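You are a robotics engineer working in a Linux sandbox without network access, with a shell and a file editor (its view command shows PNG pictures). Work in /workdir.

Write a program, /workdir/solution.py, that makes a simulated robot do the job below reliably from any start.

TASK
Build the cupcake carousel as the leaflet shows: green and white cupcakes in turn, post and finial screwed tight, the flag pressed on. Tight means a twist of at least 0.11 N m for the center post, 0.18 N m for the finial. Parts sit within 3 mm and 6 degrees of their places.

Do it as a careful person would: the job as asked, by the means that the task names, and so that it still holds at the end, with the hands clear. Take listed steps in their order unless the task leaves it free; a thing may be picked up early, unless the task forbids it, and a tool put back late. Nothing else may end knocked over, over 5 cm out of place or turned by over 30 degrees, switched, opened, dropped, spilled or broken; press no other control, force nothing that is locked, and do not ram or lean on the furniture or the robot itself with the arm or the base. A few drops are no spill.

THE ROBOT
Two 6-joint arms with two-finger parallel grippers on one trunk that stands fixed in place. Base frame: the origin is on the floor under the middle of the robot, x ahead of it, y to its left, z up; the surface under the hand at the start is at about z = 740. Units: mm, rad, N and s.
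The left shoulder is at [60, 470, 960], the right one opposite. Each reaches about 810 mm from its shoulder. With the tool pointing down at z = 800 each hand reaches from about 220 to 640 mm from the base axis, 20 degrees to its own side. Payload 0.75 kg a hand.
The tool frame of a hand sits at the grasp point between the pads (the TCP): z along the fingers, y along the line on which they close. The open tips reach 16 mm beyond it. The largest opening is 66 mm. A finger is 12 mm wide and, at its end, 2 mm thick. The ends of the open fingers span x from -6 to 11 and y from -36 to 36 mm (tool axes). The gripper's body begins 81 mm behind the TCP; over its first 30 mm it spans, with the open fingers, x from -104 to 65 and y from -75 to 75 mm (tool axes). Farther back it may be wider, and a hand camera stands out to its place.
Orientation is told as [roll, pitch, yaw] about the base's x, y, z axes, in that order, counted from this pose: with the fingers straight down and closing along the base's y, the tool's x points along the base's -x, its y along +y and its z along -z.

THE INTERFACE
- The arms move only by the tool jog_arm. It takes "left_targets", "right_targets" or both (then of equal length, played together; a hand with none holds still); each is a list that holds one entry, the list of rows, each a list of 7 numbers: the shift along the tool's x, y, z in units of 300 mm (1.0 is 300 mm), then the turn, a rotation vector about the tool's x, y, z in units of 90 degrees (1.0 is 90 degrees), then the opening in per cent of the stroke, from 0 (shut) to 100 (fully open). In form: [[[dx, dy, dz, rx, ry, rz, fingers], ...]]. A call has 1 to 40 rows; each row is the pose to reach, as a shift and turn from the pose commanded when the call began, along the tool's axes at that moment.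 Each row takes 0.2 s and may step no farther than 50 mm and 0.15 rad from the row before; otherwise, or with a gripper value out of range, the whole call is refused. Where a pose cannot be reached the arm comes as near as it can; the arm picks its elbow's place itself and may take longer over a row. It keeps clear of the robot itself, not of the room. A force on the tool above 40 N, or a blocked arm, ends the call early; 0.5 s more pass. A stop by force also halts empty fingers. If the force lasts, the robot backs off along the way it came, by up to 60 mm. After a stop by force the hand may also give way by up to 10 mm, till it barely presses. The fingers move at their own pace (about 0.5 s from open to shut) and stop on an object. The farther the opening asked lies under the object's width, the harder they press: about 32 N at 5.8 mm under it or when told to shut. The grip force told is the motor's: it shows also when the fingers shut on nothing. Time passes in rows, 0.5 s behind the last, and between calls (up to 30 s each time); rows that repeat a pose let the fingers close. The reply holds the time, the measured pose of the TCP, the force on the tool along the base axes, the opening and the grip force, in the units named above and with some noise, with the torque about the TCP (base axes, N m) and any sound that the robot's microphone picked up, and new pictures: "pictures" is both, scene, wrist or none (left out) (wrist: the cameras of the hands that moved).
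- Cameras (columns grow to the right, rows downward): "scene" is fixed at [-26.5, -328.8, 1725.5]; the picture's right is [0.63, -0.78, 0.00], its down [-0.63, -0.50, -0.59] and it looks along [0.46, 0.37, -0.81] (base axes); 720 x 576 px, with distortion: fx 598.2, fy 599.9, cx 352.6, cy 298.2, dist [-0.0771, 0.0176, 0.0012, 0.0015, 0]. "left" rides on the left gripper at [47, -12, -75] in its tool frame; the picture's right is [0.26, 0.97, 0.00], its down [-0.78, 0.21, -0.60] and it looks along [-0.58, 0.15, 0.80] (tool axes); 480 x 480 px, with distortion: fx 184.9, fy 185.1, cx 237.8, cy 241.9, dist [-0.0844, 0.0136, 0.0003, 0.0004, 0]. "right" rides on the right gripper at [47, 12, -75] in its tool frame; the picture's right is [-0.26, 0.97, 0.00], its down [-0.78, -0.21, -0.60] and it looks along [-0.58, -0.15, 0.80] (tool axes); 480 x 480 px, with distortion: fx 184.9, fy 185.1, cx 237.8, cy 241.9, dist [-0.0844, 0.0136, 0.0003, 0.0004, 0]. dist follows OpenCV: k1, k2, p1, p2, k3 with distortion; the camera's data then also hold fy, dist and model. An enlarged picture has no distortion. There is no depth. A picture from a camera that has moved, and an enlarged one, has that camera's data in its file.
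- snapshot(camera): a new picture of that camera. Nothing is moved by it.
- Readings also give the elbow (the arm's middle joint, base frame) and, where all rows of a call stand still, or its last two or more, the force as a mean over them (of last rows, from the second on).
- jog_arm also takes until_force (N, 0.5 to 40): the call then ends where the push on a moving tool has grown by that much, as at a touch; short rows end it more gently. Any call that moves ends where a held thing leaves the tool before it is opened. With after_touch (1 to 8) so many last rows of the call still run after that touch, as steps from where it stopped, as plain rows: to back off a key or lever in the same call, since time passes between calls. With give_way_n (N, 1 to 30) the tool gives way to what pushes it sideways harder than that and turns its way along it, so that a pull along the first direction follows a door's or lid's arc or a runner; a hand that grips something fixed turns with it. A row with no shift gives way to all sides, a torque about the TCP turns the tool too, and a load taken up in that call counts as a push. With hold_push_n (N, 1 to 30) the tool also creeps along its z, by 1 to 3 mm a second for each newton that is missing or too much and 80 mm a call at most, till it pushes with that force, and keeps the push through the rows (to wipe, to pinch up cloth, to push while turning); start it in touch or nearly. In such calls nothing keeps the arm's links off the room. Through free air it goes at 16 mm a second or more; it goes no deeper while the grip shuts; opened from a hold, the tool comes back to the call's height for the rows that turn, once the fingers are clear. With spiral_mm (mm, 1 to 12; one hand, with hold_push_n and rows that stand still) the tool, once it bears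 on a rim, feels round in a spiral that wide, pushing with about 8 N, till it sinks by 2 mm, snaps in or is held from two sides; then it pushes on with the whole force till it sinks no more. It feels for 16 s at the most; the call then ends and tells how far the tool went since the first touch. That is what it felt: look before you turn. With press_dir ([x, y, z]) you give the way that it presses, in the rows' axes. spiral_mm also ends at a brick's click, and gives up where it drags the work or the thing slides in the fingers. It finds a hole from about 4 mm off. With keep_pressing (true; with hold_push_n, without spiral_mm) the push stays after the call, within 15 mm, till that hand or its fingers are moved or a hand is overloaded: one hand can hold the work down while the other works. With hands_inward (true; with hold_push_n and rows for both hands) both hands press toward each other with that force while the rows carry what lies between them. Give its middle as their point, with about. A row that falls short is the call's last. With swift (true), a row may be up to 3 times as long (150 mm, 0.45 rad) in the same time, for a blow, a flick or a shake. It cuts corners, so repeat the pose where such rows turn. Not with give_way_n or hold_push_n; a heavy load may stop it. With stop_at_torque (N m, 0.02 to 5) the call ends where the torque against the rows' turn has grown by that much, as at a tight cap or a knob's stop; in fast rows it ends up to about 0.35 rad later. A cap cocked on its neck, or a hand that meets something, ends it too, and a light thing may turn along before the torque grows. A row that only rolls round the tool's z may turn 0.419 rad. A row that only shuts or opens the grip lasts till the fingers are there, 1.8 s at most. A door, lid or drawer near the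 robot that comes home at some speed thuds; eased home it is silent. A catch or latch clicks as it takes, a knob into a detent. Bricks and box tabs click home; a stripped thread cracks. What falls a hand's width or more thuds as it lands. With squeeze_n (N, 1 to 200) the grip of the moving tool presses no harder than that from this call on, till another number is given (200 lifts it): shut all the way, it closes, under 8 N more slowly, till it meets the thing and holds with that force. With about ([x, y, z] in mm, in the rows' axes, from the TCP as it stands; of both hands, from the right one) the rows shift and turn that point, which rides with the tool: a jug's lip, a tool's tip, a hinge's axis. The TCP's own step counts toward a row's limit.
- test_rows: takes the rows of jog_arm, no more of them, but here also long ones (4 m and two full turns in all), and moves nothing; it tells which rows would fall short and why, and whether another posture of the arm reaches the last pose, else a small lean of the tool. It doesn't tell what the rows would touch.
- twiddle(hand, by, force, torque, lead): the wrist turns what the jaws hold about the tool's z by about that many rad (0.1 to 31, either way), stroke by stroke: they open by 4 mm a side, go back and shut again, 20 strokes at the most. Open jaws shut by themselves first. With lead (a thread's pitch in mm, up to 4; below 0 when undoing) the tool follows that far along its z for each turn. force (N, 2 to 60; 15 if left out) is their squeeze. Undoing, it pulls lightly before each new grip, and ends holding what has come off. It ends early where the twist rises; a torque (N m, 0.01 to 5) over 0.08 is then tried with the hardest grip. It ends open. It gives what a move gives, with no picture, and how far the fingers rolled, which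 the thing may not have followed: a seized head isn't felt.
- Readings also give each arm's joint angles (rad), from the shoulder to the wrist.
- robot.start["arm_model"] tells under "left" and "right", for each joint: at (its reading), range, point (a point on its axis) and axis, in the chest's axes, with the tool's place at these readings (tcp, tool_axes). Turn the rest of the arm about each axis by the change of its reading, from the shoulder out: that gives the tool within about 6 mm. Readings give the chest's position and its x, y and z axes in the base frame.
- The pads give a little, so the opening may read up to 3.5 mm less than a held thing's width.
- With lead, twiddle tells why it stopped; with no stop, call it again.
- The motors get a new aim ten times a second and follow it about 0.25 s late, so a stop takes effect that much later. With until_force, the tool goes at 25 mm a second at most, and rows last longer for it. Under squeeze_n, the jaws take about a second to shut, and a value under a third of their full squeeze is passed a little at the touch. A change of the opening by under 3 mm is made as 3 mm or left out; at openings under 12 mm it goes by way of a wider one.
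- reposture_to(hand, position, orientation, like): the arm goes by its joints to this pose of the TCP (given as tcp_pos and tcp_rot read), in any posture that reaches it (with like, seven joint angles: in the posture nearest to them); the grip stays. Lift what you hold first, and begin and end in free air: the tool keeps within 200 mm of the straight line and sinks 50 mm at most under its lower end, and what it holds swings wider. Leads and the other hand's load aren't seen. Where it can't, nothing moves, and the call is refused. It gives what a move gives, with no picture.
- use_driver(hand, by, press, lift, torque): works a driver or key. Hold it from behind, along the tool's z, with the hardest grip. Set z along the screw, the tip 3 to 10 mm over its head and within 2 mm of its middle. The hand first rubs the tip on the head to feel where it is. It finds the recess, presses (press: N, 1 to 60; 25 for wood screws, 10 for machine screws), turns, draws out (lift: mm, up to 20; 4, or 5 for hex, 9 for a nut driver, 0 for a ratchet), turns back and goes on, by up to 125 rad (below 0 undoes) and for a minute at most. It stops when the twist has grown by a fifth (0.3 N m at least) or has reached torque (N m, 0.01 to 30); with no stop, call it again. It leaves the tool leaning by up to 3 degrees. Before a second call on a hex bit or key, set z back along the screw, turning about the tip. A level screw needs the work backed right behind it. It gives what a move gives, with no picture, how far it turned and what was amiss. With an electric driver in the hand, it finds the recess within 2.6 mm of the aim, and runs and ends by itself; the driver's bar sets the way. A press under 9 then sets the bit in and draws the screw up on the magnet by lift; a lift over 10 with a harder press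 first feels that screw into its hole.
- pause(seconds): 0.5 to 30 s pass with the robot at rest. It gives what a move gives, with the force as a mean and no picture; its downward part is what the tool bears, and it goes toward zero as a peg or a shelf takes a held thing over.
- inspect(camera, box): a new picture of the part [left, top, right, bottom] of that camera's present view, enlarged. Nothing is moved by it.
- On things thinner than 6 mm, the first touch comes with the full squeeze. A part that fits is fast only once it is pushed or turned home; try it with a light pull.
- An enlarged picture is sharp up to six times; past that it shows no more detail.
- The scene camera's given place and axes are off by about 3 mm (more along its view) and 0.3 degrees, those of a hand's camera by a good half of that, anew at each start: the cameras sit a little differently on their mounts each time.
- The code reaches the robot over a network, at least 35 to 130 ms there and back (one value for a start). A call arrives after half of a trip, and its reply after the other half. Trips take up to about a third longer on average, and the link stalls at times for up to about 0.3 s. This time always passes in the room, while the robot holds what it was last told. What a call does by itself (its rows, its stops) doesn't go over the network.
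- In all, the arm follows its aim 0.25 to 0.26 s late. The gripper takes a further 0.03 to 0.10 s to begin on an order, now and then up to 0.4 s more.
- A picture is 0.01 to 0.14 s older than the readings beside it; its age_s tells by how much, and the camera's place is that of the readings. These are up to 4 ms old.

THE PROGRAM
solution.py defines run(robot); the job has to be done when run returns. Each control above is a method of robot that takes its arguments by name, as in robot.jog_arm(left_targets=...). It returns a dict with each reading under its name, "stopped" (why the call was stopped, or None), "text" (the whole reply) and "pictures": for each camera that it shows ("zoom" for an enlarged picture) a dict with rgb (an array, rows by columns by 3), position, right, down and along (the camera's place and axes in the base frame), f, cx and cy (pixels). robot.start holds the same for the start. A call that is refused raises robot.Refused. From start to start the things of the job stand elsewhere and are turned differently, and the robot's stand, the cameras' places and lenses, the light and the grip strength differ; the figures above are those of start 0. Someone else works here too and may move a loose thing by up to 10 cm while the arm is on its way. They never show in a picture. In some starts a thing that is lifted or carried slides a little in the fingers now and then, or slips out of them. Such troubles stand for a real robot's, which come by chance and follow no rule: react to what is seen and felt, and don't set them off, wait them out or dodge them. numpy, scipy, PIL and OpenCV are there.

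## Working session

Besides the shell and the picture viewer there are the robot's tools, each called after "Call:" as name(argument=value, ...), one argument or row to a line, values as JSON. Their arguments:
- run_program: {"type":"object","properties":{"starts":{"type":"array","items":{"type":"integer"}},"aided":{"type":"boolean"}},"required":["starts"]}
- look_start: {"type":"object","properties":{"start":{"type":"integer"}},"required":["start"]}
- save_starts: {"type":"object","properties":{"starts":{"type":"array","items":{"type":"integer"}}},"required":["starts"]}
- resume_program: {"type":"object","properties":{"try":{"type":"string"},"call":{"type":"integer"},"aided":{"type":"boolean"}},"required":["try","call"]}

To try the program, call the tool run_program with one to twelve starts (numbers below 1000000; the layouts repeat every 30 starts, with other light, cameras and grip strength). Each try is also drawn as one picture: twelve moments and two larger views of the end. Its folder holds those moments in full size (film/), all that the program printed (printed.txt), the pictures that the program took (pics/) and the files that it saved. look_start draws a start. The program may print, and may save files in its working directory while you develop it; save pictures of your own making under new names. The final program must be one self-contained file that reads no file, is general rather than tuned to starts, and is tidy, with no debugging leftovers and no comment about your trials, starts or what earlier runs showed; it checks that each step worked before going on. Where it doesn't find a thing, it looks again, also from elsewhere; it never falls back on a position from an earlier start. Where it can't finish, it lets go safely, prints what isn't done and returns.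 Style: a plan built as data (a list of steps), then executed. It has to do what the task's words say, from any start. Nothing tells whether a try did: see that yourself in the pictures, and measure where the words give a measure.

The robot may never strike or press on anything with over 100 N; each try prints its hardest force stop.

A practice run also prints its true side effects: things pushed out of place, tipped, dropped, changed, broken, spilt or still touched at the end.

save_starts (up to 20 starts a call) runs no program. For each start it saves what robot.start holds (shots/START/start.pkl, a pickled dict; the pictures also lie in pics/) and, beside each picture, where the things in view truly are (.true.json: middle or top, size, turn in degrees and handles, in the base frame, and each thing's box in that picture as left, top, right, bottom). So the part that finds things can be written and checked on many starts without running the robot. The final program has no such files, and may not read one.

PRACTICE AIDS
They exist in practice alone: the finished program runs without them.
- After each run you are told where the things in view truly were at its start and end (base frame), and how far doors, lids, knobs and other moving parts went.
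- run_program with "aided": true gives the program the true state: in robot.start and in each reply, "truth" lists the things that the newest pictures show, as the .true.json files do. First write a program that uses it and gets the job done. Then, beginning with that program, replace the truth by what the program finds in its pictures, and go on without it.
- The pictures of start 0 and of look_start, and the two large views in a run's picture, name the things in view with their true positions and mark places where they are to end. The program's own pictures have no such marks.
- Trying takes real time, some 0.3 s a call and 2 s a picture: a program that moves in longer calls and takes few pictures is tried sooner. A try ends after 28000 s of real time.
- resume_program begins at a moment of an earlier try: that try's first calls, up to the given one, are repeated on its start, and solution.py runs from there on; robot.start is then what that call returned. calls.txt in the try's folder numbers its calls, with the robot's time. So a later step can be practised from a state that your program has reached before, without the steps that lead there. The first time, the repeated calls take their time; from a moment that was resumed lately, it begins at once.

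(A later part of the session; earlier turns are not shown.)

```bash
cd /workdir && ls dev runs && wc -l dev/*.py solution.py && cat dev/x6.py && cat dev/x_watch.py
```

```text
dev:
a_geom.py
b_vision.py
c_kin.py
d_parts.py
dbg.py
e_find.py
f_arm.py
fake.py
g_plan.py
h_eyes.py
i_hands.py
mock.py
mont.py
x1.py
x2.py
x3.py
x4.py
x5.py
x6.py
x_hook.py
x_lib.py
x_lib2.py
x_log.py
x_watch.py

runs:
002_start0
003_start1
003_start4
003_start6
003_start7
004_start11
004_start4
004_start7
005_start11
005_start4
005_start7
006_start11
006_start4
007_start12
007_start6
007_start8
008_start0
008_start8
009_start0
009_start1
009_start11
009_start13
009_start14
009_start18
009_start19
009_start2
009_start3
009_start5
   103 dev/a_geom.py
   288 dev/b_vision.py
    94 dev/c_kin.py
   104 dev/d_parts.py
    34 dev/dbg.py
   134 dev/e_find.py
   189 dev/f_arm.py
    32 dev/fake.py
   189 dev/g_plan.py
   258 dev/h_eyes.py
   150 dev/i_hands.py
    34 dev/mock.py
    19 dev/mont.py
    27 dev/x1.py
    49 dev/x2.py
    43 dev/x3.py
    48 dev/x4.py
    46 dev/x5.py
    52 dev/x6.py
    61 dev/x_hook.py
    49 dev/x_lib.py
    35 dev/x_lib2.py
    31 dev/x_log.py
     5 dev/x_watch.py
  1658 solution.py
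  3732 total

STOCK={CANOPY:1,DRUM:1,POST:1,POLE:6,GREEN_CUPCAKE:3,WHITE_CUPCAKE:3,FLAG:1,FINIAL:1}
def run(robot):
    watchdog(1500)
    st=which_start(robot); robot=Rec(robot); global ARMS
    arms=ARMS=[Arm(robot,s) for s in ('left','right')]; room=Room(arms); eyes=Eyes(robot,room,STOCK); hands=Hands(room,eyes)
    def bring(kind,seat,end=0.,push=3.):
        for attempt in range(4):
            try:
                arm=next((a for a in arms if a.load),None); stop=seat
                if arm is None:
                    arm,part,grip,stop=room.choose(kind,seat,[s for s in sockets if s is not seat]); hands.take(arm,part,grip)
                hands.hover(arm,stop); hands.lower(arm,stop,end if stop is seat else 0.); hands.press(arm,push)
                if stop is seat: return arm
                hands.let_go(arm,stop)
            except Lost as e: note('LOST',e); eyes.survey()
            except Trouble as e: note('TROUBLE',e)
        raise Trouble('gave up')
    def finish(arm,seat):
        part=arm.load; hands.let_go(arm,seat); eyes.check_seat(arm,part,seat); part.done=True; return part
    def screw(arm,seat,squeezes):
        part=arm.load; eyes.check_seat(arm,part,seat); hands.let_go(arm,seat); eyes.check_seat(arm,part,seat)
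        arm,grips=hands.best_stroke(part); note('stroke',arm.side,len(grips),_fmt(grips[0]))
        eyes.post_watcher(arm,arm.solve(part.pose@grips[::4]),seat.pose[:3,3]); hands.approach(arm,part,grips[0]); z=part.pose[2,3]-seat.pose[2,3]; spin=heading((inverse(seat.pose)@part.pose)[:3,0])
        for k,sq in enumerate(squeezes):
            tools=raised(seat.pose@spun(spin),z)@grips
            arm.home_in(tools[0],within=1.2); arm.set_fingers(0,sq); p0=arm.pose; q=arm.solve(tools); o=[]
            for seg in np.array_split(q[1:],2):
                arm.follow(seg,3.); o.append('dp%s Mz%.2f lag%s'%((arm.pose[:3,3]-arm.pose_at(seg[-1])[:3,3]).round(1),arm.reply[arm.side+'_ft_torque'][2],(1000*arm.lag()).round()))
            note('turn',k,sq,'gap',arm.gap,arm.reply[arm.side+'_finger_force'],'dz %.1f'%(arm.pose[2,3]-p0[2,3]),*o,[l for l in arm.reply['text'].split('\n') if ':' not in l[:40] or 'sound' in l])
            arm.follow([arm.angles]); arm.set_fingers(part.kind.width+14); arm.follow(arm.paced(q[::-1],190))
            eyes.check_seat(arm,part,seat); z=part.pose[2,3]-seat.pose[2,3]; note('   base yaw %.2f'%(heading(eyes.base.pose[:3,0])/DEG))
        arm.line_to(arm.pose@BACK_OFF); part.done=True; return part
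    try:
        for arm in arms: arm.settle_aim()
        eyes.survey(eyes.calibrate()); base=eyes.base
        sockets=[Seat(frame(SOCKETS[i]+3*Z),base,(15.,)) for i in (0,1,5,2,4,3)]
        if st in (0,13,3,11):
            seat=Seat(frame(),base,(10.,)); post=screw(bring(POST,seat,3.),seat,{0:[10]*14,13:[10]*8+[16,16,24,24,200,200]}.get(st,[10]*8))
        if st in (0,13):
            seat=Seat(frame(),base,(183.,153.)); finish(bring(DRUM,seat),seat)
        if st in (3,11):
            seat=Seat(frame(175*Z),post,(8.,)); fin=screw(bring(FINIAL,seat,2.),seat,[10]*8)
            seat=Seat(frame(27*Z),fin,(10.,)); finish(bring(FLAG,seat,0.,12.),seat)
        if st in (1,18):
            for i in (0,5,1,4,2,3):
                seat=Seat(frame(RINGS[i]),base,(8.,)); finish(bring((GREEN_CUPCAKE,WHITE_CUPCAKE)[i%2],seat,0.,.1),seat)
        if st in (2,5):
            for seat in sockets: finish(bring(POLE,seat),seat)
            seat=Seat(frame(107*Z),base,(16.,),60*DEG); finish(bring(CANOPY,seat),seat)
    except BaseException: note(_tb.format_exc()); print('crash')
    note('end')
import os as _os, signal as _signal, threading as _threading
def watchdog(seconds):
    def ring(*_): raise KeyboardInterrupt('watchdog')
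    _signal.signal(_signal.SIGALRM, ring); _signal.alarm(int(seconds))
    t=_threading.Timer(seconds+90, lambda: _os._exit(3)); t.daemon=True; t.start()
```

```bash
cd /workdir && cat dev/f_arm.py dev/i_hands.py
```

```text
# ---------------------------------------------------------------- cameras and arms

class Trouble(Exception):
    """A step did not go as planned."""


class Lost(Trouble):
    """Something is not where it was."""


def told_pose(picture):
    axes = np.c_[picture["right"], picture["down"], picture["along"]]
    return frame(picture["position"], Rotation.from_matrix(axes).as_matrix())


class Camera:
    """The scene camera, or one that rides on an arm."""

    def __init__(self, robot, name, arm=None):
        self.robot, self.name, self.arm = robot, name, arm
        self.tint, self.errors = np.array([1.12, 1.0, 0.9]), np.zeros(6)
        self.mount = told_pose(robot.start["pictures"][name])
        if arm:
            self.mount = inverse(arm.chain.pose(arm.angles)) @ self.mount
        self.lens = View(robot.start["pictures"][name], self)

    def pose_at(self, angles):
        return (self.arm.pose_at(angles) if self.arm else np.eye(4)) @ self.mount @ nudge(self.errors)

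    def box_round(self, points):
        """The part of the picture that shows these points."""
        size = self.lens.size
        pixels = self.lens.pixels(carry(inverse(self.pose_at(self.arm and self.arm.angles)), points))
        low, high = np.clip([pixels.min(0), pixels.max(0)], 0, size)
        half = size * np.clip(((high - low) / size).max(), 1 / 6, 1) / 2
        middle = np.clip((low + high) / 2, half, size - half)
        return np.r_[middle - half, middle + half].round().astype(int).tolist()

    def shoot(self, arms, points=None):
        """A view of all there is, or an enlarged one of some points, with the arms in it left out."""
        box = None if points is None else self.box_round(points)
        if box is None or box[2] - box[0] > 0.8 * self.lens.size[0]:
            picture = self.robot.snapshot(camera=self.name)["pictures"][self.name]
        else:
            picture = self.robot.inspect(camera=self.name, box=box)["pictures"]["zoom"]
        if self.arm:
            self.arm.angles = self.arm.chain.solve(told_pose(picture) @ inverse(self.mount))
        view = View(picture, self)
        for arm in arms:
            for body in arm.bodies(arm.angles)[:3 if arm is self.arm else None]:
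                view.mask(body)
        return view


GIVE = np.array([4.0, 3.2, 2.75, 18.0, 15.0, 15.0]) / 1000  # rad for each N m on a joint
FRICTION = np.array([5.1, 4.0, 5.0, 1.8, 1.6, 5.8]) / 1000  # rad by which an unloaded joint trails its aim
NEAR_ENOUGH = np.array([1.2, 1.2, 1.5, 2.5, 2.5, 4.0]) / 1000  # a joint that is off by less is left to stick


class Arm:
    """Drives one arm along joint paths, making up for its sag, its friction and the errors of its readings."""

    def __init__(self, robot, side):
        self.robot, self.side, self.chain = robot, side, Kinematics(robot.start, side)
        self.errors, self.trim, self.drift = np.zeros(12), np.zeros(6), np.zeros(6)
        self.grip, self.load, self.opening, self.push = Placed(parent=self), None, FULL_GAP, 0.0
        self.read(robot.start)
        self.aim, self.parking, self.camera = self.angles, self.angles, Camera(robot, side, self)

    def read(self, reply):
        self.reply, self.gap = reply, reply[self.side + "_finger_gap"]
        axes = Rotation.from_euler("xyz", reply[self.side + "_tcp_rot"]).as_matrix() @ TOOL_DOWN
        self.angles = self.chain.solve(frame(reply[self.side + "_tcp_pos"], axes))

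    def footing(self):
        return frame(self.chain.shoulder) @ nudge(self.errors[6:]) @ frame(-self.chain.shoulder)

    def pose_at(self, angles):
        return self.footing() @ self.chain.pose(angles + self.errors[:6]) @ nudge(self.trim)

    @property
    def pose(self):
        return self.pose_at(self.angles)

    def solve(self, poses):
        return self.chain.solve(inverse(self.footing()) @ poses @ inverse(nudge(self.trim))) - self.errors[:6]

    def sight(self, target, bearing, lean, height):
        """Joint angles with the TCP at a height from which the hand's camera looks at a point."""
        tool = frame(rotation=tool_axes(heading(target - self.chain.shoulder) + bearing, lean))
        camera = tool @ self.camera.mount
        distance = (target[2] - height - camera[2, 3]) / camera[2, 2]
        return self.solve(frame(target - carry(camera, distance * Z)) @ tool)

    def balls(self, angles, gap=None, loaded=True):
        load = np.zeros((0, 4))
        if self.load and loaded:
            load = balls_of(self.load.kind).copy()
            load[:, :3] = carry(inverse(self.pose) @ self.load.pose, load[:, :3])
        middles, radii = self.chain.balls(angles + self.errors[:6], self.gap if gap is None else gap, load)
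        return carry(self.footing(), middles), radii

    def bodies(self, angles):
        """Points whose hulls cover the fingers, the rest of the hand and the two links."""
        joints = carry(self.footing(), self.chain.chain(angles + self.errors[:6])[1])
        pieces = [np.c_[carry(self.pose_at(angles), piece[:, :3]), piece[:, 3]] for piece in self.chain.hand(self.gap)]
        pieces += [np.c_[joints[ends], [48, 48]] for ends in ([1, 2], [2, 4])]
        return [(piece[:, None, :3] + piece[:, 3:, None] * STAR).reshape(-1, 3) for piece in pieces]

    def sag(self, angles, push=0.0):
        """How far the joints give way to the weights, and to pressing down with so many N."""
        poses, points, axes = self.chain.chain(angles)
        weights = [(7.8, points[..., 1:3, :].mean(-2), 2), (6.9, points[..., 3:5, :].mean(-2), 4),
                   (7.8, carry(poses, [(-10, 0, -120)])[..., 0, :], 6),
                   ((self.load.kind.weight if self.load else 0) - push, poses[..., :3, 3], 6)]
        return GIVE * sum(np.cross(axes, place[..., None, :] - points)[..., 2] * -weight / 1000 * (np.arange(6) < joints)
                          for weight, place, joints in weights)

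    def lag(self):
        """How far the joints are held back by friction and by what the hand meets."""
        return self.aim + self.sag(self.angles, self.push) + self.drift - self.angles

    def settle_aim(self):
        """Gives the arm a known aim where it stands."""
        self.aim, self.push = self.angles - self.sag(self.angles), 0.0
        pose = self.chain.pose(self.aim)
        turns = Rotation.from_matrix(pose[:3, :3] @ TOOL_DOWN).as_euler("xyz")
        self.read(self.robot.reposture_to(hand=self.side, position=pose[:3, 3].tolist(), orientation=turns.tolist(),
                                          like=np.insert(self.aim, 2, 0).tolist()))

    def send(self, aims, **options):
        """Plays joint aims as rows, in as many calls as they need."""
        aims, rows = list(aims), []
        while aims:
            back, last = inverse(self.chain.pose(self.aim)), self.aim
            while aims and len(rows) < 40:
                step = change_of(inverse(self.chain.pose(last)) @ self.chain.pose(aims[0]))
                if length(step[:3]) > 46 or length(step[3:]) > 0.14:
                    aims.insert(0, (last + aims[0]) / 2)
                    continue
                last = aims.pop(0)
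                row = change_of(back @ self.chain.pose(last)) / np.repeat([300, np.pi / 2], 3)
                rows.append([*row.tolist(), float(np.clip(100 * self.opening / FULL_GAP, 0, 100))])
            self.aim = last
            self.read(self.robot.jog_arm(**{self.side + "_targets": [rows]}, pictures="none", **options))
            rows = []
            if self.reply["stopped"]:
                reason = self.reply["stopped"]
                self.settle_aim()
                raise Trouble(f"the {self.side} arm was stopped: {reason}")

    def follow(self, path, push=0.0, rest=0, **options):
        """Goes through joint angles, one a row, aiming ahead of each joint by its friction."""
        aims, there, self.push = [], self.angles, push
        for angles, sag in zip(path, self.sag(np.array(path), push)):
            friction = FRICTION + 0.4 * np.abs(sag)
            ahead = angles + friction * np.clip((angles - there) / NEAR_ENOUGH, -1, 1)
            aims.append(ahead - sag - self.drift)
            there = np.clip(there, ahead - friction, ahead + friction)
        self.send(aims + aims[-1:] * rest, **options)
        return self.angles - there

    def paced(self, corners, speed):
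        """Rows along straight lines in joint space that start and end gently; speed is in mm a second."""
        corners = np.array(corners)
        dense = np.vstack([corners[:1]] + [np.linspace(a, b, 9)[1:] for a, b in zip(corners, corners[1:])])
        way = np.r_[0, np.cumsum(self.chain.travel(dense[:-1], dense[1:]) + 1e-6)]
        count = int(way[-1] / (0.2 * speed)) + 2
        steps = np.minimum(np.minimum(np.arange(count) + 1, 0.5 * (count - np.arange(count))), 2)
        return np.array([np.interp(way[-1] * np.cumsum(steps) / steps.sum(), way, joint) for joint in dense.T]).T

    def line_to(self, *poses, speed=60.0, **options):
        line = np.vstack([blend(start, end, 4) for start, end in zip([self.pose, *poses], poses)])
        return self.follow(self.paced([self.angles, *self.solve(line)], speed), **options)

    def set_fingers(self, opening, squeeze=200.0):
        """Opens or shuts the fingers while the arm keeps its aim."""
        self.opening = min(opening, FULL_GAP)
        self.send([self.aim] * (3 if opening else 8 if squeeze < 8 else 5), squeeze_n=float(squeeze))

    def home_in(self, pose, point=np.zeros(3), within=1.0, tries=4):
        """Corrects the arm till a point (tool axes) is where this pose puts it. Returns what is left, in mm."""
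        for attempt in range(tries + 1):
            miss = length(carry(self.pose, point) - carry(pose, point))
            if attempt == tries or (miss < within and length(change_of(inverse(self.pose) @ pose)[3:]) < 0.015 * within):
                return miss
            self.drift = np.clip(self.drift + 0.3 * self.follow([self.solve(pose)]), -0.008, 0.008)


# ---------------------------------------------------------------- handling

def offset_from(seat, part):
    """How far a part's foot is beside and over its seat."""
    offset = part.pose[:3, 3] - seat.pose[:3, 3]
    return length(offset[:2]), offset[2]


class Hands:
    """Takes parts, puts them down and screws them on."""

    def __init__(self, room, eyes):
        self.room, self.eyes = room, eyes

    def approach(self, arm, part, grip):
        """Brings the open fingers round a part, looking at it on the way."""
        room, kind = self.room, part.kind
        arm.opening = min(kind.width + 2 * kind.play, FULL_GAP)
        before = part.pose @ grip @ BACK_OFF
        rises = np.array([1, 0.6, 0.3, 0]) * np.clip(part.hull()[:, 2].max() + 30 - before[2, 3], 10, 70)
        angles = arm.solve(raised(before, rises))
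        able = (arm.chain.leeway(angles) > 0.03) & (room.clearance(arm, angles, arm.opening, solids=room.solids()) > 8)
        room.go(arm, angles[np.argmax(able | (rises == 0))])
        for back in (BACK_OFF, np.eye(4)):
            if self.eyes.check_part(arm, part) < SEEN:
                raise Lost(f"the {kind.name} is not where it was")
            if room.ease(arm, part, part.pose, part.pose @ grip, 16, arm.opening) < -0.1:
                raise Trouble(f"the {kind.name} needs another grip")
            if back is BACK_OFF:
                room.go(arm, arm.solve(part.pose @ grip @ back), 80)
        arm.line_to(part.pose @ grip, speed=45)
        arm.home_in(part.pose @ grip, within=1.6, tries=3)

    def shut_on(self, arm, part, squeeze):
        """Shuts the fingers, which centre the part between them."""
        arm.set_fingers(0, squeeze)
        if abs(arm.gap + 1.5 - part.kind.width) > 5:
            arm.set_fingers(part.kind.width + 2 * part.kind.play)
            arm.line_to(arm.pose @ BACK_OFF)
            raise Lost(f"the fingers missed the {part.kind.name}")
        local = inverse(arm.pose) @ part.pose
        middle = local[:3, 3] - local[:3, 2] * (local[:3, 3] @ local[:3, 2])
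        centred = frame(middle * [1, 0, 1], swing(local[:3, 2], local[:3, 2] * [1, 0, 1])) @ frame(-middle) @ local
        arm.grip.ride_on(arm, arm.pose)
        part.ride_on(arm.grip, arm.pose @ centred)
        arm.load, part.done = part, False

    def take(self, arm, part, grip):
        self.approach(arm, part, grip)
        self.shut_on(arm, part, part.kind.squeeze)
        arm.line_to(raised(arm.pose, 30.0), speed=35)
        self.check_hold(arm)

    def check_hold(self, arm):
        part = arm.load
        if arm.gap < part.kind.width / 2 or self.eyes.check_grip(arm) < SEEN and arm.gap < part.kind.width - 8:
            arm.load = None
            self.room.parts.remove(part)
            raise Lost(f"the {part.kind.name} slipped out of the fingers")

    @staticmethod
    def aligned(arm, seat):
        """The tool pose that puts the held part on a seat with the least turn."""
        spin = heading((inverse(seat.pose) @ arm.load.pose)[:3, 0])
        spin -= wrap(spin, seat.period) if seat.period else 0
        return seat.pose @ spun(spin) @ inverse(arm.load.pose) @ arm.pose

    def look_at_seat(self, arm, seat):
        for again in (True, False):
            held, guides = self.eyes.check_seat(arm, arm.load, seat)
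            if guides < SEEN:
                raise Lost("the base is not where it was")
            if held > 1.4 * SEEN or not again:
                return
            self.check_hold(arm)

    def hover(self, arm, seat):
        """Carries the held part over a seat."""
        for _ in range(3):
            ease, tool = self.room.placing(arm, seat)
            if ease <= -0.1:
                raise Trouble(f"the {arm.load.kind.name} can't be put there as it is held")
            angles = arm.solve(raised(tool, seat.depth + 12))
            if seat.parent:
                self.eyes.post_watcher(arm, angles[None], carry(seat.pose, seat.depth * Z))
            self.room.go(arm, angles, 120)
            self.check_hold(arm)
            if seat.parent:
                self.look_at_seat(arm, seat)
            change = change_of(inverse(tool) @ self.aligned(arm, seat))
            if length(change[:3]) < 8 and length(change[3:]) < 0.12:
                return
        raise Trouble(f"the {arm.load.kind.name} keeps moving in the fingers")

    def lower(self, arm, seat, end=0.0):
        """Lowers the held part past each lip of its seat; where it catches, lifts it, looks and tries again."""
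        part, aside = arm.load, np.zeros(3)
        for lip in seat.lips:
            for attempt in range(9):
                tool = frame(aside) @ self.aligned(arm, seat)
                if offset_from(seat, part)[1] > lip + 1 or attempt:
                    arm.line_to(raised(tool, lip + 4), speed=40)
                    arm.home_in(raised(tool, lip + 4), (inverse(arm.pose) @ part.pose)[:3, 3])
                goal = max(lip - 7, end)
                arm.line_to(raised(tool, goal), speed=14)
                if offset_from(seat, part)[1] < (lip + goal) / 2 or not seat.parent:
                    break
                arm.line_to(raised(arm.pose, 5.0), speed=20)
                self.look_at_seat(arm, seat)
                aside = 0.3 * attempt * level(2.4 * attempt)
            else:
                arm.line_to(raised(arm.pose, seat.depth + 8 - lip), speed=30)
                raise Trouble(f"the {part.kind.name} does not go in")
        if goal > end:
            arm.line_to(raised(frame(aside) @ self.aligned(arm, seat), end), speed=35)

    def press(self, arm, force):
        """Pushes down with so many N where the hand stands, and eases off again."""
        angles = arm.solve(raised(arm.pose, -1.0))
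        for push in (force, 0.0):
            arm.follow([angles if push else arm.angles], push, rest=1)

    def let_go(self, arm, seat):
        """Opens the fingers and backs away from what they held."""
        part, before = arm.load, arm.pose
        spin = heading((inverse(seat.pose) @ part.pose)[:3, 0])
        part.ride_on(seat.parent, part.pose if seat.parent else seat.pose @ spun(spin * bool(part.kind.period)))
        arm.load = None
        arm.set_fingers(part.kind.width + 10)
        arm.line_to(before @ BACK_OFF, speed=45)

    def best_stroke(self, part):
        """The arm and the grips, in clockwise order, of the best turn that can be given to a standing part."""
        grips, costs = grips_on(part.kind)
        strokes = []
        for arm in self.room.arms:
            ease, angles = self.room.ease_at(arm, part, part.pose, 0.0), arm.solve(part.pose @ grips)
            leeway = np.minimum(arm.chain.leeway(angles), 0.5)
            for row, first in np.argwhere(ease > EASY):
                columns = (first - np.arange(25)) % len(BEARINGS)
                smooth = np.abs(np.diff(angles[row, columns], axis=0)).max(1) < 0.3
                for count in range(4, 1 + np.argmin([*(smooth & (ease[row, columns[1:]] > EASY)), False]), 2):
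                    used = row, columns[:count + 1]
                    worth = 0.5 * np.log(count) + ease[used].min() + leeway[used].min() - 2 * costs[row, 0]
                    strokes.append((worth, arm, grips[used]))
        if not strokes:
            raise Trouble(f"no hand can turn the {part.kind.name}")
        return max(strokes, key=lambda stroke: stroke[0])[1:]
```

```bash
cd /workdir && cat dev/g_plan.py dev/h_eyes.py
```

```text
# ---------------------------------------------------------------- planning

BEARINGS = np.arange(48) * 7.5 * DEG
LEANS = np.array([-95, -80, -65, -55, -45, -37, -30, -23, -15, 0, 12, 22, 30, 37, 44, 51, 58, 65, 72, 80, 95]) * DEG
BACK_OFF = frame(-45 * Z)
EASY = 0.3


class Seat(Placed):
    """Where a part goes, the heights over it at which it may catch, and the turn that maps the place on itself."""

    def __init__(self, offset, parent=None, lips=(4.0,), period=0.0):
        super().__init__(offset, parent)
        self.lips, self.depth, self.period = lips, lips[0], period


@functools.lru_cache(None)
def grips_on(kind):
    """Tool poses in a part's axes, by hold and lean and then by bearing, with a cost for each hold and lean."""
    grips = np.array([frame(Z * height, tool_axes(0.0, lean)) @ frame(-Z * short)
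                      for height, short in kind.holds for lean in LEANS])
    costs = 0.06 * np.arange(len(kind.holds))[:, None] + 0.12 * np.abs(LEANS - 15 * DEG)
    return spun(BEARINGS) @ grips[:, None], costs.reshape(-1, 1)


def best_link(kind, taking, placing, period):
    """From the ease of each grip at two places: the worth of the best carry between them, its ease and its grip."""
    grips, costs = grips_on(kind)
    step = max(1, round(period / BEARINGS[1]))
    placing = np.max([np.roll(placing, shift, 1) for shift in range(0, len(BEARINGS), step)], 0)
    ease = np.minimum(taking, placing)
    worth = ease + 0.1 * (taking + placing) - costs
    best = np.unravel_index(worth.argmax(), worth.shape)
    return worth[best], ease[best], grips[best]


class Room:
    """Knows what stands where, and finds grips and ways that keep clear of it."""

    def __init__(self, arms):
        self.arms, self.parts, self.fixtures, self.free_spots = arms, [], np.zeros((0, 8)), np.zeros((0, 3))

    def loose(self, kind):
        return [part for part in self.parts if part.kind is kind and not part.done]

    def other(self, arm):
        return self.arms[arm is self.arms[0]]

    def bulk(self, arm, angles, margin=0.0):
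        """Cylinders that cover an arm's forearm and hand."""
        middles, sizes = arm.balls(np.atleast_2d(angles))
        return np.array([(*middle, *Z, size + margin, size + margin)
                         for row in middles for middle, size in zip(row, sizes) if size > 8])

    def solids(self, without=()):
        columns = [(*arm.chain.shoulder - 160 * Z, *Z, 95, 200) for arm in self.arms]
        return np.vstack([self.fixtures, columns, solids_of(part for part in self.parts if part not in without)])

    def clearance(self, arm, angles, gap=None, loaded=True, solids=None):
        """The least room around an arm at each of these joint angles, up to 40 mm."""
        if solids is None:
            solids = np.vstack([self.solids([arm.load]), self.bulk(self.other(arm), self.other(arm).angles, 18)])
        middles, radii = arm.balls(angles, gap, loaded)
        room = np.minimum(middles[..., 2] - TABLE, 830 - np.abs(middles[..., 1])) - radii
        points, axes = middles.reshape(-1, 3), solids[:, 3:6]
        reach = solids[:, 6:7] * np.sqrt(np.maximum(1 - axes ** 2, 0)) + solids[:, 7:8] * np.abs(axes) + 60
        near = ((solids[:, :3] + reach > points.min(0)) & (solids[:, :3] - reach < points.max(0))).all(1)
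        for block in np.array_split(solids[near], near.sum() * len(points) // 200000 + 1):
            if len(block):
                room = np.minimum(room, distances(np.float32(middles), np.float32(block)).min(-1) - radii)
        return np.minimum(room.min(-1), 40)

    def route(self, arm, goal, margin, tipping):
        """Corners in joint space of a way to a goal that keeps a margin and tips a load by so much at most."""
        ends, gap = np.array([arm.angles, goal]), max(arm.gap, arm.opening)
        poses, tight = arm.pose_at(ends), self.clearance(arm, ends, gap) - 1.5
        plumb = unit(poses[:, 2, :3].sum(0))
        upright = np.cos(np.arccos(min(poses[0, 2, :3] @ plumb, 1)) + tipping) if arm.load else -1

        def clear(angles):
            away = arm.chain.travel(angles[:, None], ends)
            room = self.clearance(arm, angles, gap) >= np.minimum((tight + 0.008 * margin * away).min(1), margin)
            return room & (arm.pose_at(angles)[:, 2, :3] @ plumb >= upright)

        @functools.lru_cache(None)
        def joined(first, second):
            line = np.linspace(nodes[first], nodes[second], int(spans[first, second] / 12) + 3)[1:-1]
            return first == second or all(clear(line[start::4]).all() for start in (2, 0, 1, 3) if start < len(line))

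        anchors = np.vstack([poses, blend(*poses, 2)[:1]])
        inward = unit((arm.chain.shoulder - anchors[:, :3, 3]) * [1, 1, 0])
        nodes = np.vstack([arm.solve(frame(up * Z + back * inward) @ anchors)
                           for up in (0, 35, 80, 140, 220) for back in (0, 50, 120, 200)][1:]
                          + [arm.solve(poses @ frame(-back * Z)) for back in (40, 100)] + [arm.parking])
        nodes = np.vstack([nodes, nodes + np.random.default_rng(0).normal(0, 0.15, nodes.shape)])
        nodes = nodes[arm.chain.leeway(nodes) > 0.03]
        nodes = np.vstack([ends, nodes[clear(nodes)]])
        spans = arm.chain.travel(nodes[:, None], nodes)
        costs = spans[0][:, None] + spans + spans[1] + 20 * (spans > 0)
        for index in np.argsort(costs, None):
            first, second = divmod(int(index), len(nodes))
            if joined.cache_info().currsize > 400:
                break
            if joined(0, first) and joined(second, 1) and joined(first, second):
                return nodes[[0, first, second, 1]]

    def go(self, arm, goal, speed=160.0, alone=False):
        """Takes an arm to a goal; if the other one is in the way, that is parked first."""
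        other = self.other(arm)
        crowded = self.clearance(arm, goal, solids=self.bulk(other, other.angles, 18)) < 15
        for margin, tipping in ((16, 0.55), (16, 1.0), (9, 1.6)):
            if crowded and not alone and other.chain.travel(other.angles, other.parking) > 20:
                self.go(other, other.parking, alone=True)
            corners = self.route(arm, goal, margin, tipping)
            if corners is not None:
                arm.drift[:] = 0
                return arm.follow(arm.paced(corners, speed * margin / 16))
            crowded = True
        raise Trouble(f"the {arm.side} arm has no free way")

    def ease(self, arm, part, pose, tools, depth, gap):
        """How comfortably a hand gets to, from and up from a part with each tool pose: 1 is well, below 0 not at all."""
        shape, tools = tools.shape[:-2], tools.reshape(-1, 4, 4)
        stages = [tools, tools @ BACK_OFF, tools @ frame(BACK_OFF[:3, 3] / 2)]
        stages += [raised(tools, height) for height in np.linspace(0, depth + 12, 2 + int(depth / 40))[1:]]
        angles = arm.solve(np.array(stages))
        ease = np.minimum(arm.chain.leeway(angles).min(0) / 0.22, 1)
        ease[np.abs(angles - angles[0]).max((0, 2)) > 0.5 + depth / 200] = -1
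        around, own = self.solids([part]), solids_of([Part(part.kind, pose)]) - np.repeat([0, 2], [6, 2])
        for stage, joints in enumerate(angles):
            able = np.flatnonzero(ease > 0)
            solids = np.vstack([around, own]) if stage < 3 else around
            for batch in np.array_split(able, len(able) // 100 + 1) if len(able) else ():
                room = self.clearance(arm, joints[batch], min(gap, FULL_GAP), False, solids)
                ease[batch] = np.minimum(ease[batch], np.interp(room, [-20, 0, 2.5, 5, 9, 20], [-1, 0, 0.35, 0.7, 0.9, 1]))
        return ease.reshape(shape)

    def ease_at(self, arm, part, pose, depth=16.0):
        """The ease of every grip on a part in a pose."""
        return self.ease(arm, part, pose, pose @ grips_on(part.kind)[0], depth, part.kind.width + 2 * part.kind.play)

    def placing(self, arm, seat):
        """The easiest tool pose that puts what an arm holds on a seat, with its ease."""
        grip, spins = inverse(arm.load.pose) @ arm.pose, np.arange(0, 2 * np.pi - 0.01, seat.period or BEARINGS[1])
        start = 0 if seat.period else heading((inverse(seat.pose) @ arm.load.pose)[:3, 0])
        tools = seat.pose @ spun(start + spins) @ grip
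        ease = self.ease(arm, arm.load, seat.pose, tools, seat.depth, arm.load.kind.width + 10)
        best = (ease + 0.3 * arm.chain.leeway(arm.solve(tools)).clip(-1, 0.5) + 0.02 * np.cos(spins)).argmax()
        return ease[best], tools[best]

    def rests(self, part, sockets):
        """Places where a part may wait for another grip."""
        if part.kind is POLE:
            return [seat for seat in sockets if Part(POLE, seat.pose).gap_to(set(self.parts) - {part, seat.parent}) > 0]
        room = distances(self.free_spots + 12 * Z, self.solids([part])).min(1) - part.kind.solids[0][2]
        worth = np.minimum(room, 70) - 0.25 * np.max([length(self.free_spots - arm.chain.shoulder) for arm in self.arms], 0)
        spots = []
        while len(spots) < 3 and (room > 20).any():
            spots.append(self.free_spots[np.where(room > 20, worth, -np.inf).argmax()])
            room[length(self.free_spots - spots[-1]) < 90] = 0
        seats = [Seat(frame(spot)) for spot in spots]
        if slant(part.pose) > 45 * DEG:
            rests = resting_poses(part.kind, True)
            seats += [Seat(frame(spot - TABLE * Z) @ rest) for spot in spots[:2] for rest in rests[::len(rests) // 6]]
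        return seats

    def choose(self, kind, seat, sockets):
        """Which arm takes which part with which grip, and where to: the seat, or a rest on the way to it."""
        parts = self.loose(kind)
        if not parts:
            raise Lost(f"no {kind.name} is in sight")
        placing = {arm: self.ease_at(arm, parts[0], seat.pose, seat.depth) for arm in self.arms}
        taking = {(arm, part): self.ease_at(arm, part, part.pose) for arm in self.arms for part in parts}
        plans = [(*best_link(kind, table, placing[arm], seat.period), arm, part, seat)
                 for (arm, part), table in taking.items()]
        if max(plan[1] for plan in plans) < 2 * EASY:
            part = max(parts, key=lambda part: max(taking[arm, part].max() for arm in self.arms))
            for rest in self.rests(part, sockets):
                there = {arm: self.ease_at(arm, part, rest.pose) for arm in self.arms}
                onward = max(best_link(kind, there[arm], placing[arm], seat.period)[:2] for arm in self.arms)
                for arm in self.arms:
                    worth, ease, grip = best_link(kind, taking[arm, part], there[arm], 0.0)
                    plans.append((min(worth, onward[0]) - EASY, min(ease, onward[1]), grip, arm, part, rest))
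        _, ease, grip, arm, part, stop = max(plans, key=lambda plan: (plan[1] > 0, plan[0]))
        if ease <= 0:
            raise Trouble(f"no hand can bring a {kind.name} to its place")
        return arm, part, grip, stop


# ---------------------------------------------------------------- looking

TABLE_AREA = ((200, -650), (850, 760))
WOOD_COLOUR = np.array([1.37, 1.0, 0.745])
SEEN = 0.3  # the least agreement of an outline with the picture


def disc(middle, radius):
    return middle + radius * level(np.arange(12) * 30 * DEG)


def padded(points, margin):
    return (points[:, None] + margin * STAR).reshape(-1, 3)


def acquire(view, part, reach):
    """Turns a view so that a part's outline falls on the part, if it is within so many rad."""
    outline = Outline(view, part.kind.shape, inverse(view.pose) @ part.pose)
    if len(outline.points) < 50:
        return 0.0
    right, down = outline.best_slide(reach * view.focal[0]) / view.focal
    middle = carry(inverse(view.pose), part.pose[:3, 3])
    view.change[3:] += change_of(frame(rotation=swing(unit(middle / middle[2] + [right, down, 0]), unit(middle))))[3:]
    return agreement(fit([view], [part], [view.freedom(8, 0.06)], (10, 6, 3))[:, 0])


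class Eyes:
    """Finds the parts and keeps track of them."""

    def __init__(self, robot, room, stock):
        self.room, self.arms, self.stock = room, room.arms, stock
        self.scene, self.base = Camera(robot, "scene"), None
        for arm in self.arms:
            outwards = -np.sign(arm.chain.shoulder[1]) * np.array([0, -25, -50, -75]) * DEG
            poses = frame(arm.chain.shoulder + 190 * level(outwards) + 60 * Z, tool_axes(outwards, 0.0))
            arm.parking = max(arm.solve(poses), key=lambda angles: self.table_in_sight(arm, angles) - abs(angles[0]))

    def table_in_sight(self, arm, angles):
        lens = self.scene.lens
        image = lens.open.copy()
        for body in arm.bodies(angles):
            lens.mask(body, image)
        places = np.array(list(itertools.product(range(280, 700, 40), range(-480, 600, 40), [TABLE])))
        return lens.sees(lens.project(places), image) @ (0.1 + (length(places - [490, 50, TABLE]) < 180))

    def sights(self, arm, target, count, heights=(985, 1045)):
        """Joint angles, as unlike each other as may be, from which a hand's camera sees a point."""
        angles = np.array([arm.sight(target, bearing * DEG, lean * DEG, height) for height in heights
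                           for bearing in range(-45, 46, 15) for lean in (-25, -12, 0, 10, 20, 32)])
        angles = angles[(arm.chain.leeway(angles) > 0.15) & (self.room.clearance(arm, angles) > 18)]
        away = length(arm.pose_at(angles)[:, :3, 3] - target)
        angles, chosen = angles[away < away.min(initial=np.inf) + 220], []
        while len(chosen) < min(count, len(angles)):
            spread = length(angles[:, None] - np.array(chosen)).min(1) if chosen else -away[away < away.min() + 220]
            chosen.append(angles[spread.argmax()])
        return chosen

    def tour(self, arm, goals, close_up=None):
        """Views from each of these joint angles; the arm ends parked."""
        views = []
        while goals:
            goal = goals.pop(int(np.argmin(arm.chain.travel(arm.angles, np.array(goals)))))
            with contextlib.suppress(Trouble):
                self.room.go(arm, goal)
                views.append(arm.camera.shoot(self.arms))
                if close_up is not None and views[-1].sharpness(close_up.mean(0)):
                    views.append(arm.camera.shoot(self.arms, close_up))
        self.room.go(arm, arm.parking)
        return views

    def scene_views(self):
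        corners = np.array(list(itertools.product((230, 700), (-220, 220), (TABLE, TABLE + 110))))
        return [self.scene.shoot(self.arms, corners + y * Y) for y in (-280, 60, 400)]

    def side_sights(self, arm, count):
        return self.sights(arm, np.array([460, 100 + 0.72 * arm.chain.shoulder[1], TABLE]), count)

    def find_base(self):
        """Looks for the base with the scene camera, then with each hand."""
        middle, area = np.array([490, 50, TABLE]), ((300, -250), (720, 350))
        for arm in (None, *self.arms):
            views = self.tour(arm, self.sights(arm, middle, 2)) if arm else [self.scene.shoot(self.arms, disc(middle, 330))]
            for view in views:
                for score, base in find([view], BASE, 1, [], area):
                    if score > SEEN:
                        return base
        raise Trouble("the base is nowhere to be seen")

    def calibrate(self):
        """Finds the base, and from many views of it the errors of the arms and cameras. Returns the views."""
        self.room.fixtures = np.array([(450, 0, TABLE, *Z, 700, 205)], float)
        for arm in self.arms:
            self.room.go(arm, arm.parking)
        base = self.base = self.find_base()
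        middle = base.pose[:3, 3]
        views = [*self.scene_views(), self.scene.shoot(self.arms, disc(middle, 130))]
        for arm in self.arms:
            views += self.tour(arm, self.sights(arm, middle, 6) + self.side_sights(arm, 3), disc(middle, 165))
        unknowns, good = [base.freedom(20, spin=0.1), (self.scene.errors, [3, 3, 5, 0.005, 0.005, 0.005])], []
        for camera in (self.scene, *(arm.camera for arm in self.arms)):
            own = [view for view in views if view.camera is camera]
            scores = np.array([acquire(view, base, 0.17 if camera.arm else 0.03) for view in own])
            fitting = [view for view, score in zip(own, scores) if score > max(0.6 * scores.max(), SEEN)]
            if camera.arm and len(fitting) < 4:
                raise Trouble(f"the {camera.name} camera does not make out the base")
            for view in set(own) - set(fitting):
                view.change[:] = 0
            self.take_tint(camera, fitting, own)
            good += fitting
        for arm in self.arms:
            unknowns += [(arm.errors, [0.02] * 5 + [0.05, 3, 3, 2, 0.004, 0.004, 0.004]),
                         (arm.camera.errors, [1.8, 1.8, 2.5, 0.003, 0.003, 0.003])]
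        fit(good, [base], unknowns + [view.freedom(0.3, 0.001) for view in good], (6, 4, 2))
        far = heading(middle - self.arms[0].chain.shoulder) - heading(base.pose[:3, 0])
        base.ride_on(None, base.pose @ spun(far - wrap(far, BASE.period)))
        base.done, self.room.parts = True, [base]
        self.room.fixtures = np.zeros((0, 8))
        return [view for view in views if view.distortion.any() or view.camera is self.scene]

    def take_tint(self, camera, fitting, views):
        """Takes a camera's colour cast from the table around the base."""
        points = np.vstack([disc(self.base.pose[:3, 3] - 16 * Z, radius) for radius in (130, 142, 154)])
        colours = np.vstack([WOOD_COLOUR * 100] + [view.sample(view.rgb, pixels)[view.sees(pixels)] + 1
                                                   for view in fitting for pixels in [view.project(points)]])
        camera.tint = np.median(colours / colours[:, 1:2], 0) / WOOD_COLOUR
        for view in views:
            view.maps.clear()

    def take_stock(self, views):
        """Finds all loose parts anew. Returns whether none is missing."""
        room, complete = self.room, True
        room.parts = [part for part in room.parts if part.done or any(part is arm.load for arm in self.arms)]
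        for kind, count in self.stock.items():
            count -= sum(part.kind is kind for part in room.parts)
            found = []
            for lying in (False, True)[:1 + bool(kind.lying)]:
                if sum(score > 1.5 * SEEN for score, _ in found) < count or (count and kind is FINIAL):
                    found += find(views, kind, count, room.parts, TABLE_AREA, lying)
            for score, part in sorted(found, key=lambda pair: -pair[0]):
                if count and score > 0.8 * SEEN and part.gap_to(room.parts) > -5:
                    room.parts.append(part)
                    count -= 1
            complete &= count == 0
            for view in views:
                view.maps.clear()
        self.note_fixtures()
        return complete

    def note_fixtures(self):
        """Infers the rack, the board, the leaflet and the free table from the parts."""
        room, middle = self.room, self.base.pose[:3, 3] * [1, 1, 0]
        loose = [part for part in room.parts if not part.done and part.parent is None]
        standing = [part for part in loose if slant(part.pose) < 0.3]
        fixtures = [(*part.pose[:2, 3], 750, *Z, 25, 10) for part in standing if part.kind is POLE]
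        board = np.array([part.pose[:2, 3] for part in standing if part.kind in (POST, FLAG)])
        if len(board) and length(board[0] - board[-1]) < 170:
            fixtures += [(*place, 745, *Z, 28, 5) for place in np.linspace(board[0], board[-1], 6)]
        if not len(room.free_spots):
            places = np.array([part.pose[:3, 3] for part in [self.base, *loose]])[:, :2]
            leaflet = middle + [(290, y, TABLE + 110) for y in range(-150, 301, 50)]
            fixtures += [(*place, *Z, 55, 130) for place in leaflet if length(places - place[:2]).min() > 95]
            border = cv2.convexHull(np.float32(np.vstack([places, disc(middle, 165)[:, :2]])))
            room.free_spots = np.array([(x, y, TABLE) for x in range(200, 700, 20) for y in range(-500, 600, 20)
                                        if cv2.pointPolygonTest(border, (x, y), False) > 0])
        room.fixtures = np.unique(np.vstack([room.fixtures, *fixtures]).round(), axis=0)

    def survey(self, views=()):
        """Finds all loose parts, looking from more places while any is missing."""
        views = list(views)
        for count in (2, 5):
            if views and self.take_stock(views):
                return
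            for arm in sorted(self.arms, key=lambda arm: bool(arm.load)):
                if not arm.load:
                    goals = self.side_sights(arm, count)[-3:] + self.sights(arm, self.base.pose[:3, 3], count)[-2:]
                    views += self.tour(arm, goals)
            views = views[-14:] + self.scene_views()
        self.take_stock(views)

    def check_part(self, arm, part):
        """Corrects a resting part's pose by what a hand's camera sees of it."""
        views = [arm.camera.shoot(self.arms, padded(part.hull(), 14))]
        start, lying = part.pose, slant(part.pose) > 45 * DEG
        outline = Outline(views[0], part.kind.shape, inverse(views[0].pose) @ start)
        guesses = [start]
        if len(outline.points):
            right, down = outline.best_slide(11 * np.median(outline.scale)) / np.median(outline.scale)
            shift, sight = views[0].pose[:3, :3] @ [right, down, 0], unit(start[:3, 3] - views[0].pose[:3, 3])
            guesses.append(frame(shift - sight * shift[2] / min(sight[2], -0.4)) @ start)
        if lying:
            views.append(self.scene.shoot(self.arms, padded(part.hull(), 14)))
            middle = frame(carry(start, part.kind.shape.middle))
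            guesses += [middle @ spun(angle) @ inverse(middle) @ raised(guesses[-1], rise)
                        for angle in np.arange(12) * 30 * DEG for rise in (0, 10)]
        loose = [view.freedom(2, 0.001) for view in views[1:]]
        return self.best_of(part, guesses, lambda: fit(views, [part], [part.freedom(6, 1.5, 0.01), *loose], (5, 2.5, 1.2),
                                                       self.room.parts))

    @staticmethod
    def best_of(placed, guesses, fitting, enough=0.8):
        """Fits from each guess of a pose and keeps the best. Returns its agreement."""
        start, results = placed.pose, []
        for guess in guesses:
            placed.ride_on(placed.parent, guess)
            results.append((agreement(fitting()[:, 0]), placed.pose))
            if results[-1][0] > enough:
                break
        score, pose = max(results, key=lambda result: result[0])
        placed.ride_on(placed.parent, pose if score > SEEN else start)
        return score

    def check_grip(self, arm):
        """Finds how a part sits in the fingers; it may have slid or swung in them."""
        part = arm.load
        views, start = [arm.camera.shoot(self.arms, padded(part.hull(), 10))], arm.grip.pose
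        guesses = [frame(-slide * Z) @ start @ nudge([0, 0, 0, 0, swung * DEG, 0])
                   for slide in (0, 7, 16) for swung in (0, 10, -10, 22, -22, 40, -40)]
        unknowns = [(arm.grip.change, [4, 1, 4, 0.02, 0.08, 0.03]), part.freedom(0, spin=0.05)]
        return self.best_of(arm.grip, guesses, lambda: fit(views, [part], unknowns, (5, 2.5, 1.2), self.room.parts), 0.55)

    def post_watcher(self, arm, angles, target):
        """Sends the other hand to where it sees a point from the side while this arm works at these angles."""
        room, watcher = self.room, self.room.other(arm)
        options = np.array([watcher.angles] + [
            watcher.sight(target, bearing * DEG, lean * DEG, target[2] + rise) for bearing in range(-45, 46, 15)
            for lean, rise in ((0, 150), (15, 110), (15, 170), (30, 70), (30, 120), (42, 50), (42, 85))])
        solids = np.vstack([room.solids([arm.load]), room.bulk(arm, angles, 45), room.bulk(arm, arm.angles, 25)])
        able = (watcher.chain.leeway(options) > 0.1) & (room.clearance(watcher, options, solids=solids) > 20)
        eyes = watcher.camera.pose_at(options)
        sight, own = target - eyes[:, :3, 3], target - arm.camera.pose_at(angles[0])[:3, 3]
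        marks = target + 10 * Z + np.array([0 * X, 14 * X, -14 * X, 14 * Y, -14 * Y, 25 * Z])
        rays = marks[:, None] + np.linspace(0.08, 0.8, 25)[:, None] * (eyes[:, None, None, :3, 3] - marks[:, None])
        hidden = (distances(rays, np.vstack([room.solids([arm.load]), room.bulk(arm, angles[0])])).min((-1, -2)) < 0).mean(1)
        worth = np.abs(np.sin(heading(sight) - heading(own))) - 2 * hidden - length(sight) / 700 + 0.6 * unit(sight)[:, 2]
        worth += 0.2 * (np.arange(len(options)) == 0) - 9 * ((unit(sight) * eyes[:, :3, 2]).sum(1) < np.cos(17 * DEG))
        best = np.where(able, worth, -np.inf).argmax()
        if best:
            room.go(watcher, options[best])

    def check_seat(self, arm, part, seat):
        """Measures a part, held or not, against the carousel with all cameras. Returns the agreement of each."""
        hull, middle = part.hull(), seat.pose[:3, 3]
        around = np.vstack([disc(middle, 50), disc(middle + seat.depth * Z, 20), padded(hull, 8)])
        low = around[around[:, 2] < max(hull[:, 2].min(), middle[2] + seat.depth) + 70]
        views = [arm.camera.shoot(self.arms, low)]
        views += [camera.shoot(self.arms, around) for camera in (self.room.other(arm).camera, self.scene)]
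        guides = [other for other in self.room.parts if other.done and other.kind in (POST, CANOPY, FINIAL) and other is not part]
        unknowns = [(arm.trim, [1.5, 1.5, 1.5, 0.005, 0.005, 0.005]), self.base.freedom(2, spin=0.02),
                    views[1].freedom(1.5, 0.005), views[2].freedom(0.7, 0.0005)]
        unknowns += [guide.freedom(0.3, 0.5, 0.002, 0.005) for guide in guides]
        unknowns.append((arm.grip.change, [2.5, 0.7, 2.5, 0.012, 0.04, 0.015]) if part is arm.load
                        else part.freedom(3, 4, 0.05, 0.05))
        outlines = fit(views, [part, self.base, *guides], unknowns, (5, 2.5, 1.2), self.room.parts)
        for placed in (self.base, arm.grip, part):
            placed.keep_change()
        return agreement(outlines[:, 0]), agreement(outlines[:, 1:].ravel())
```

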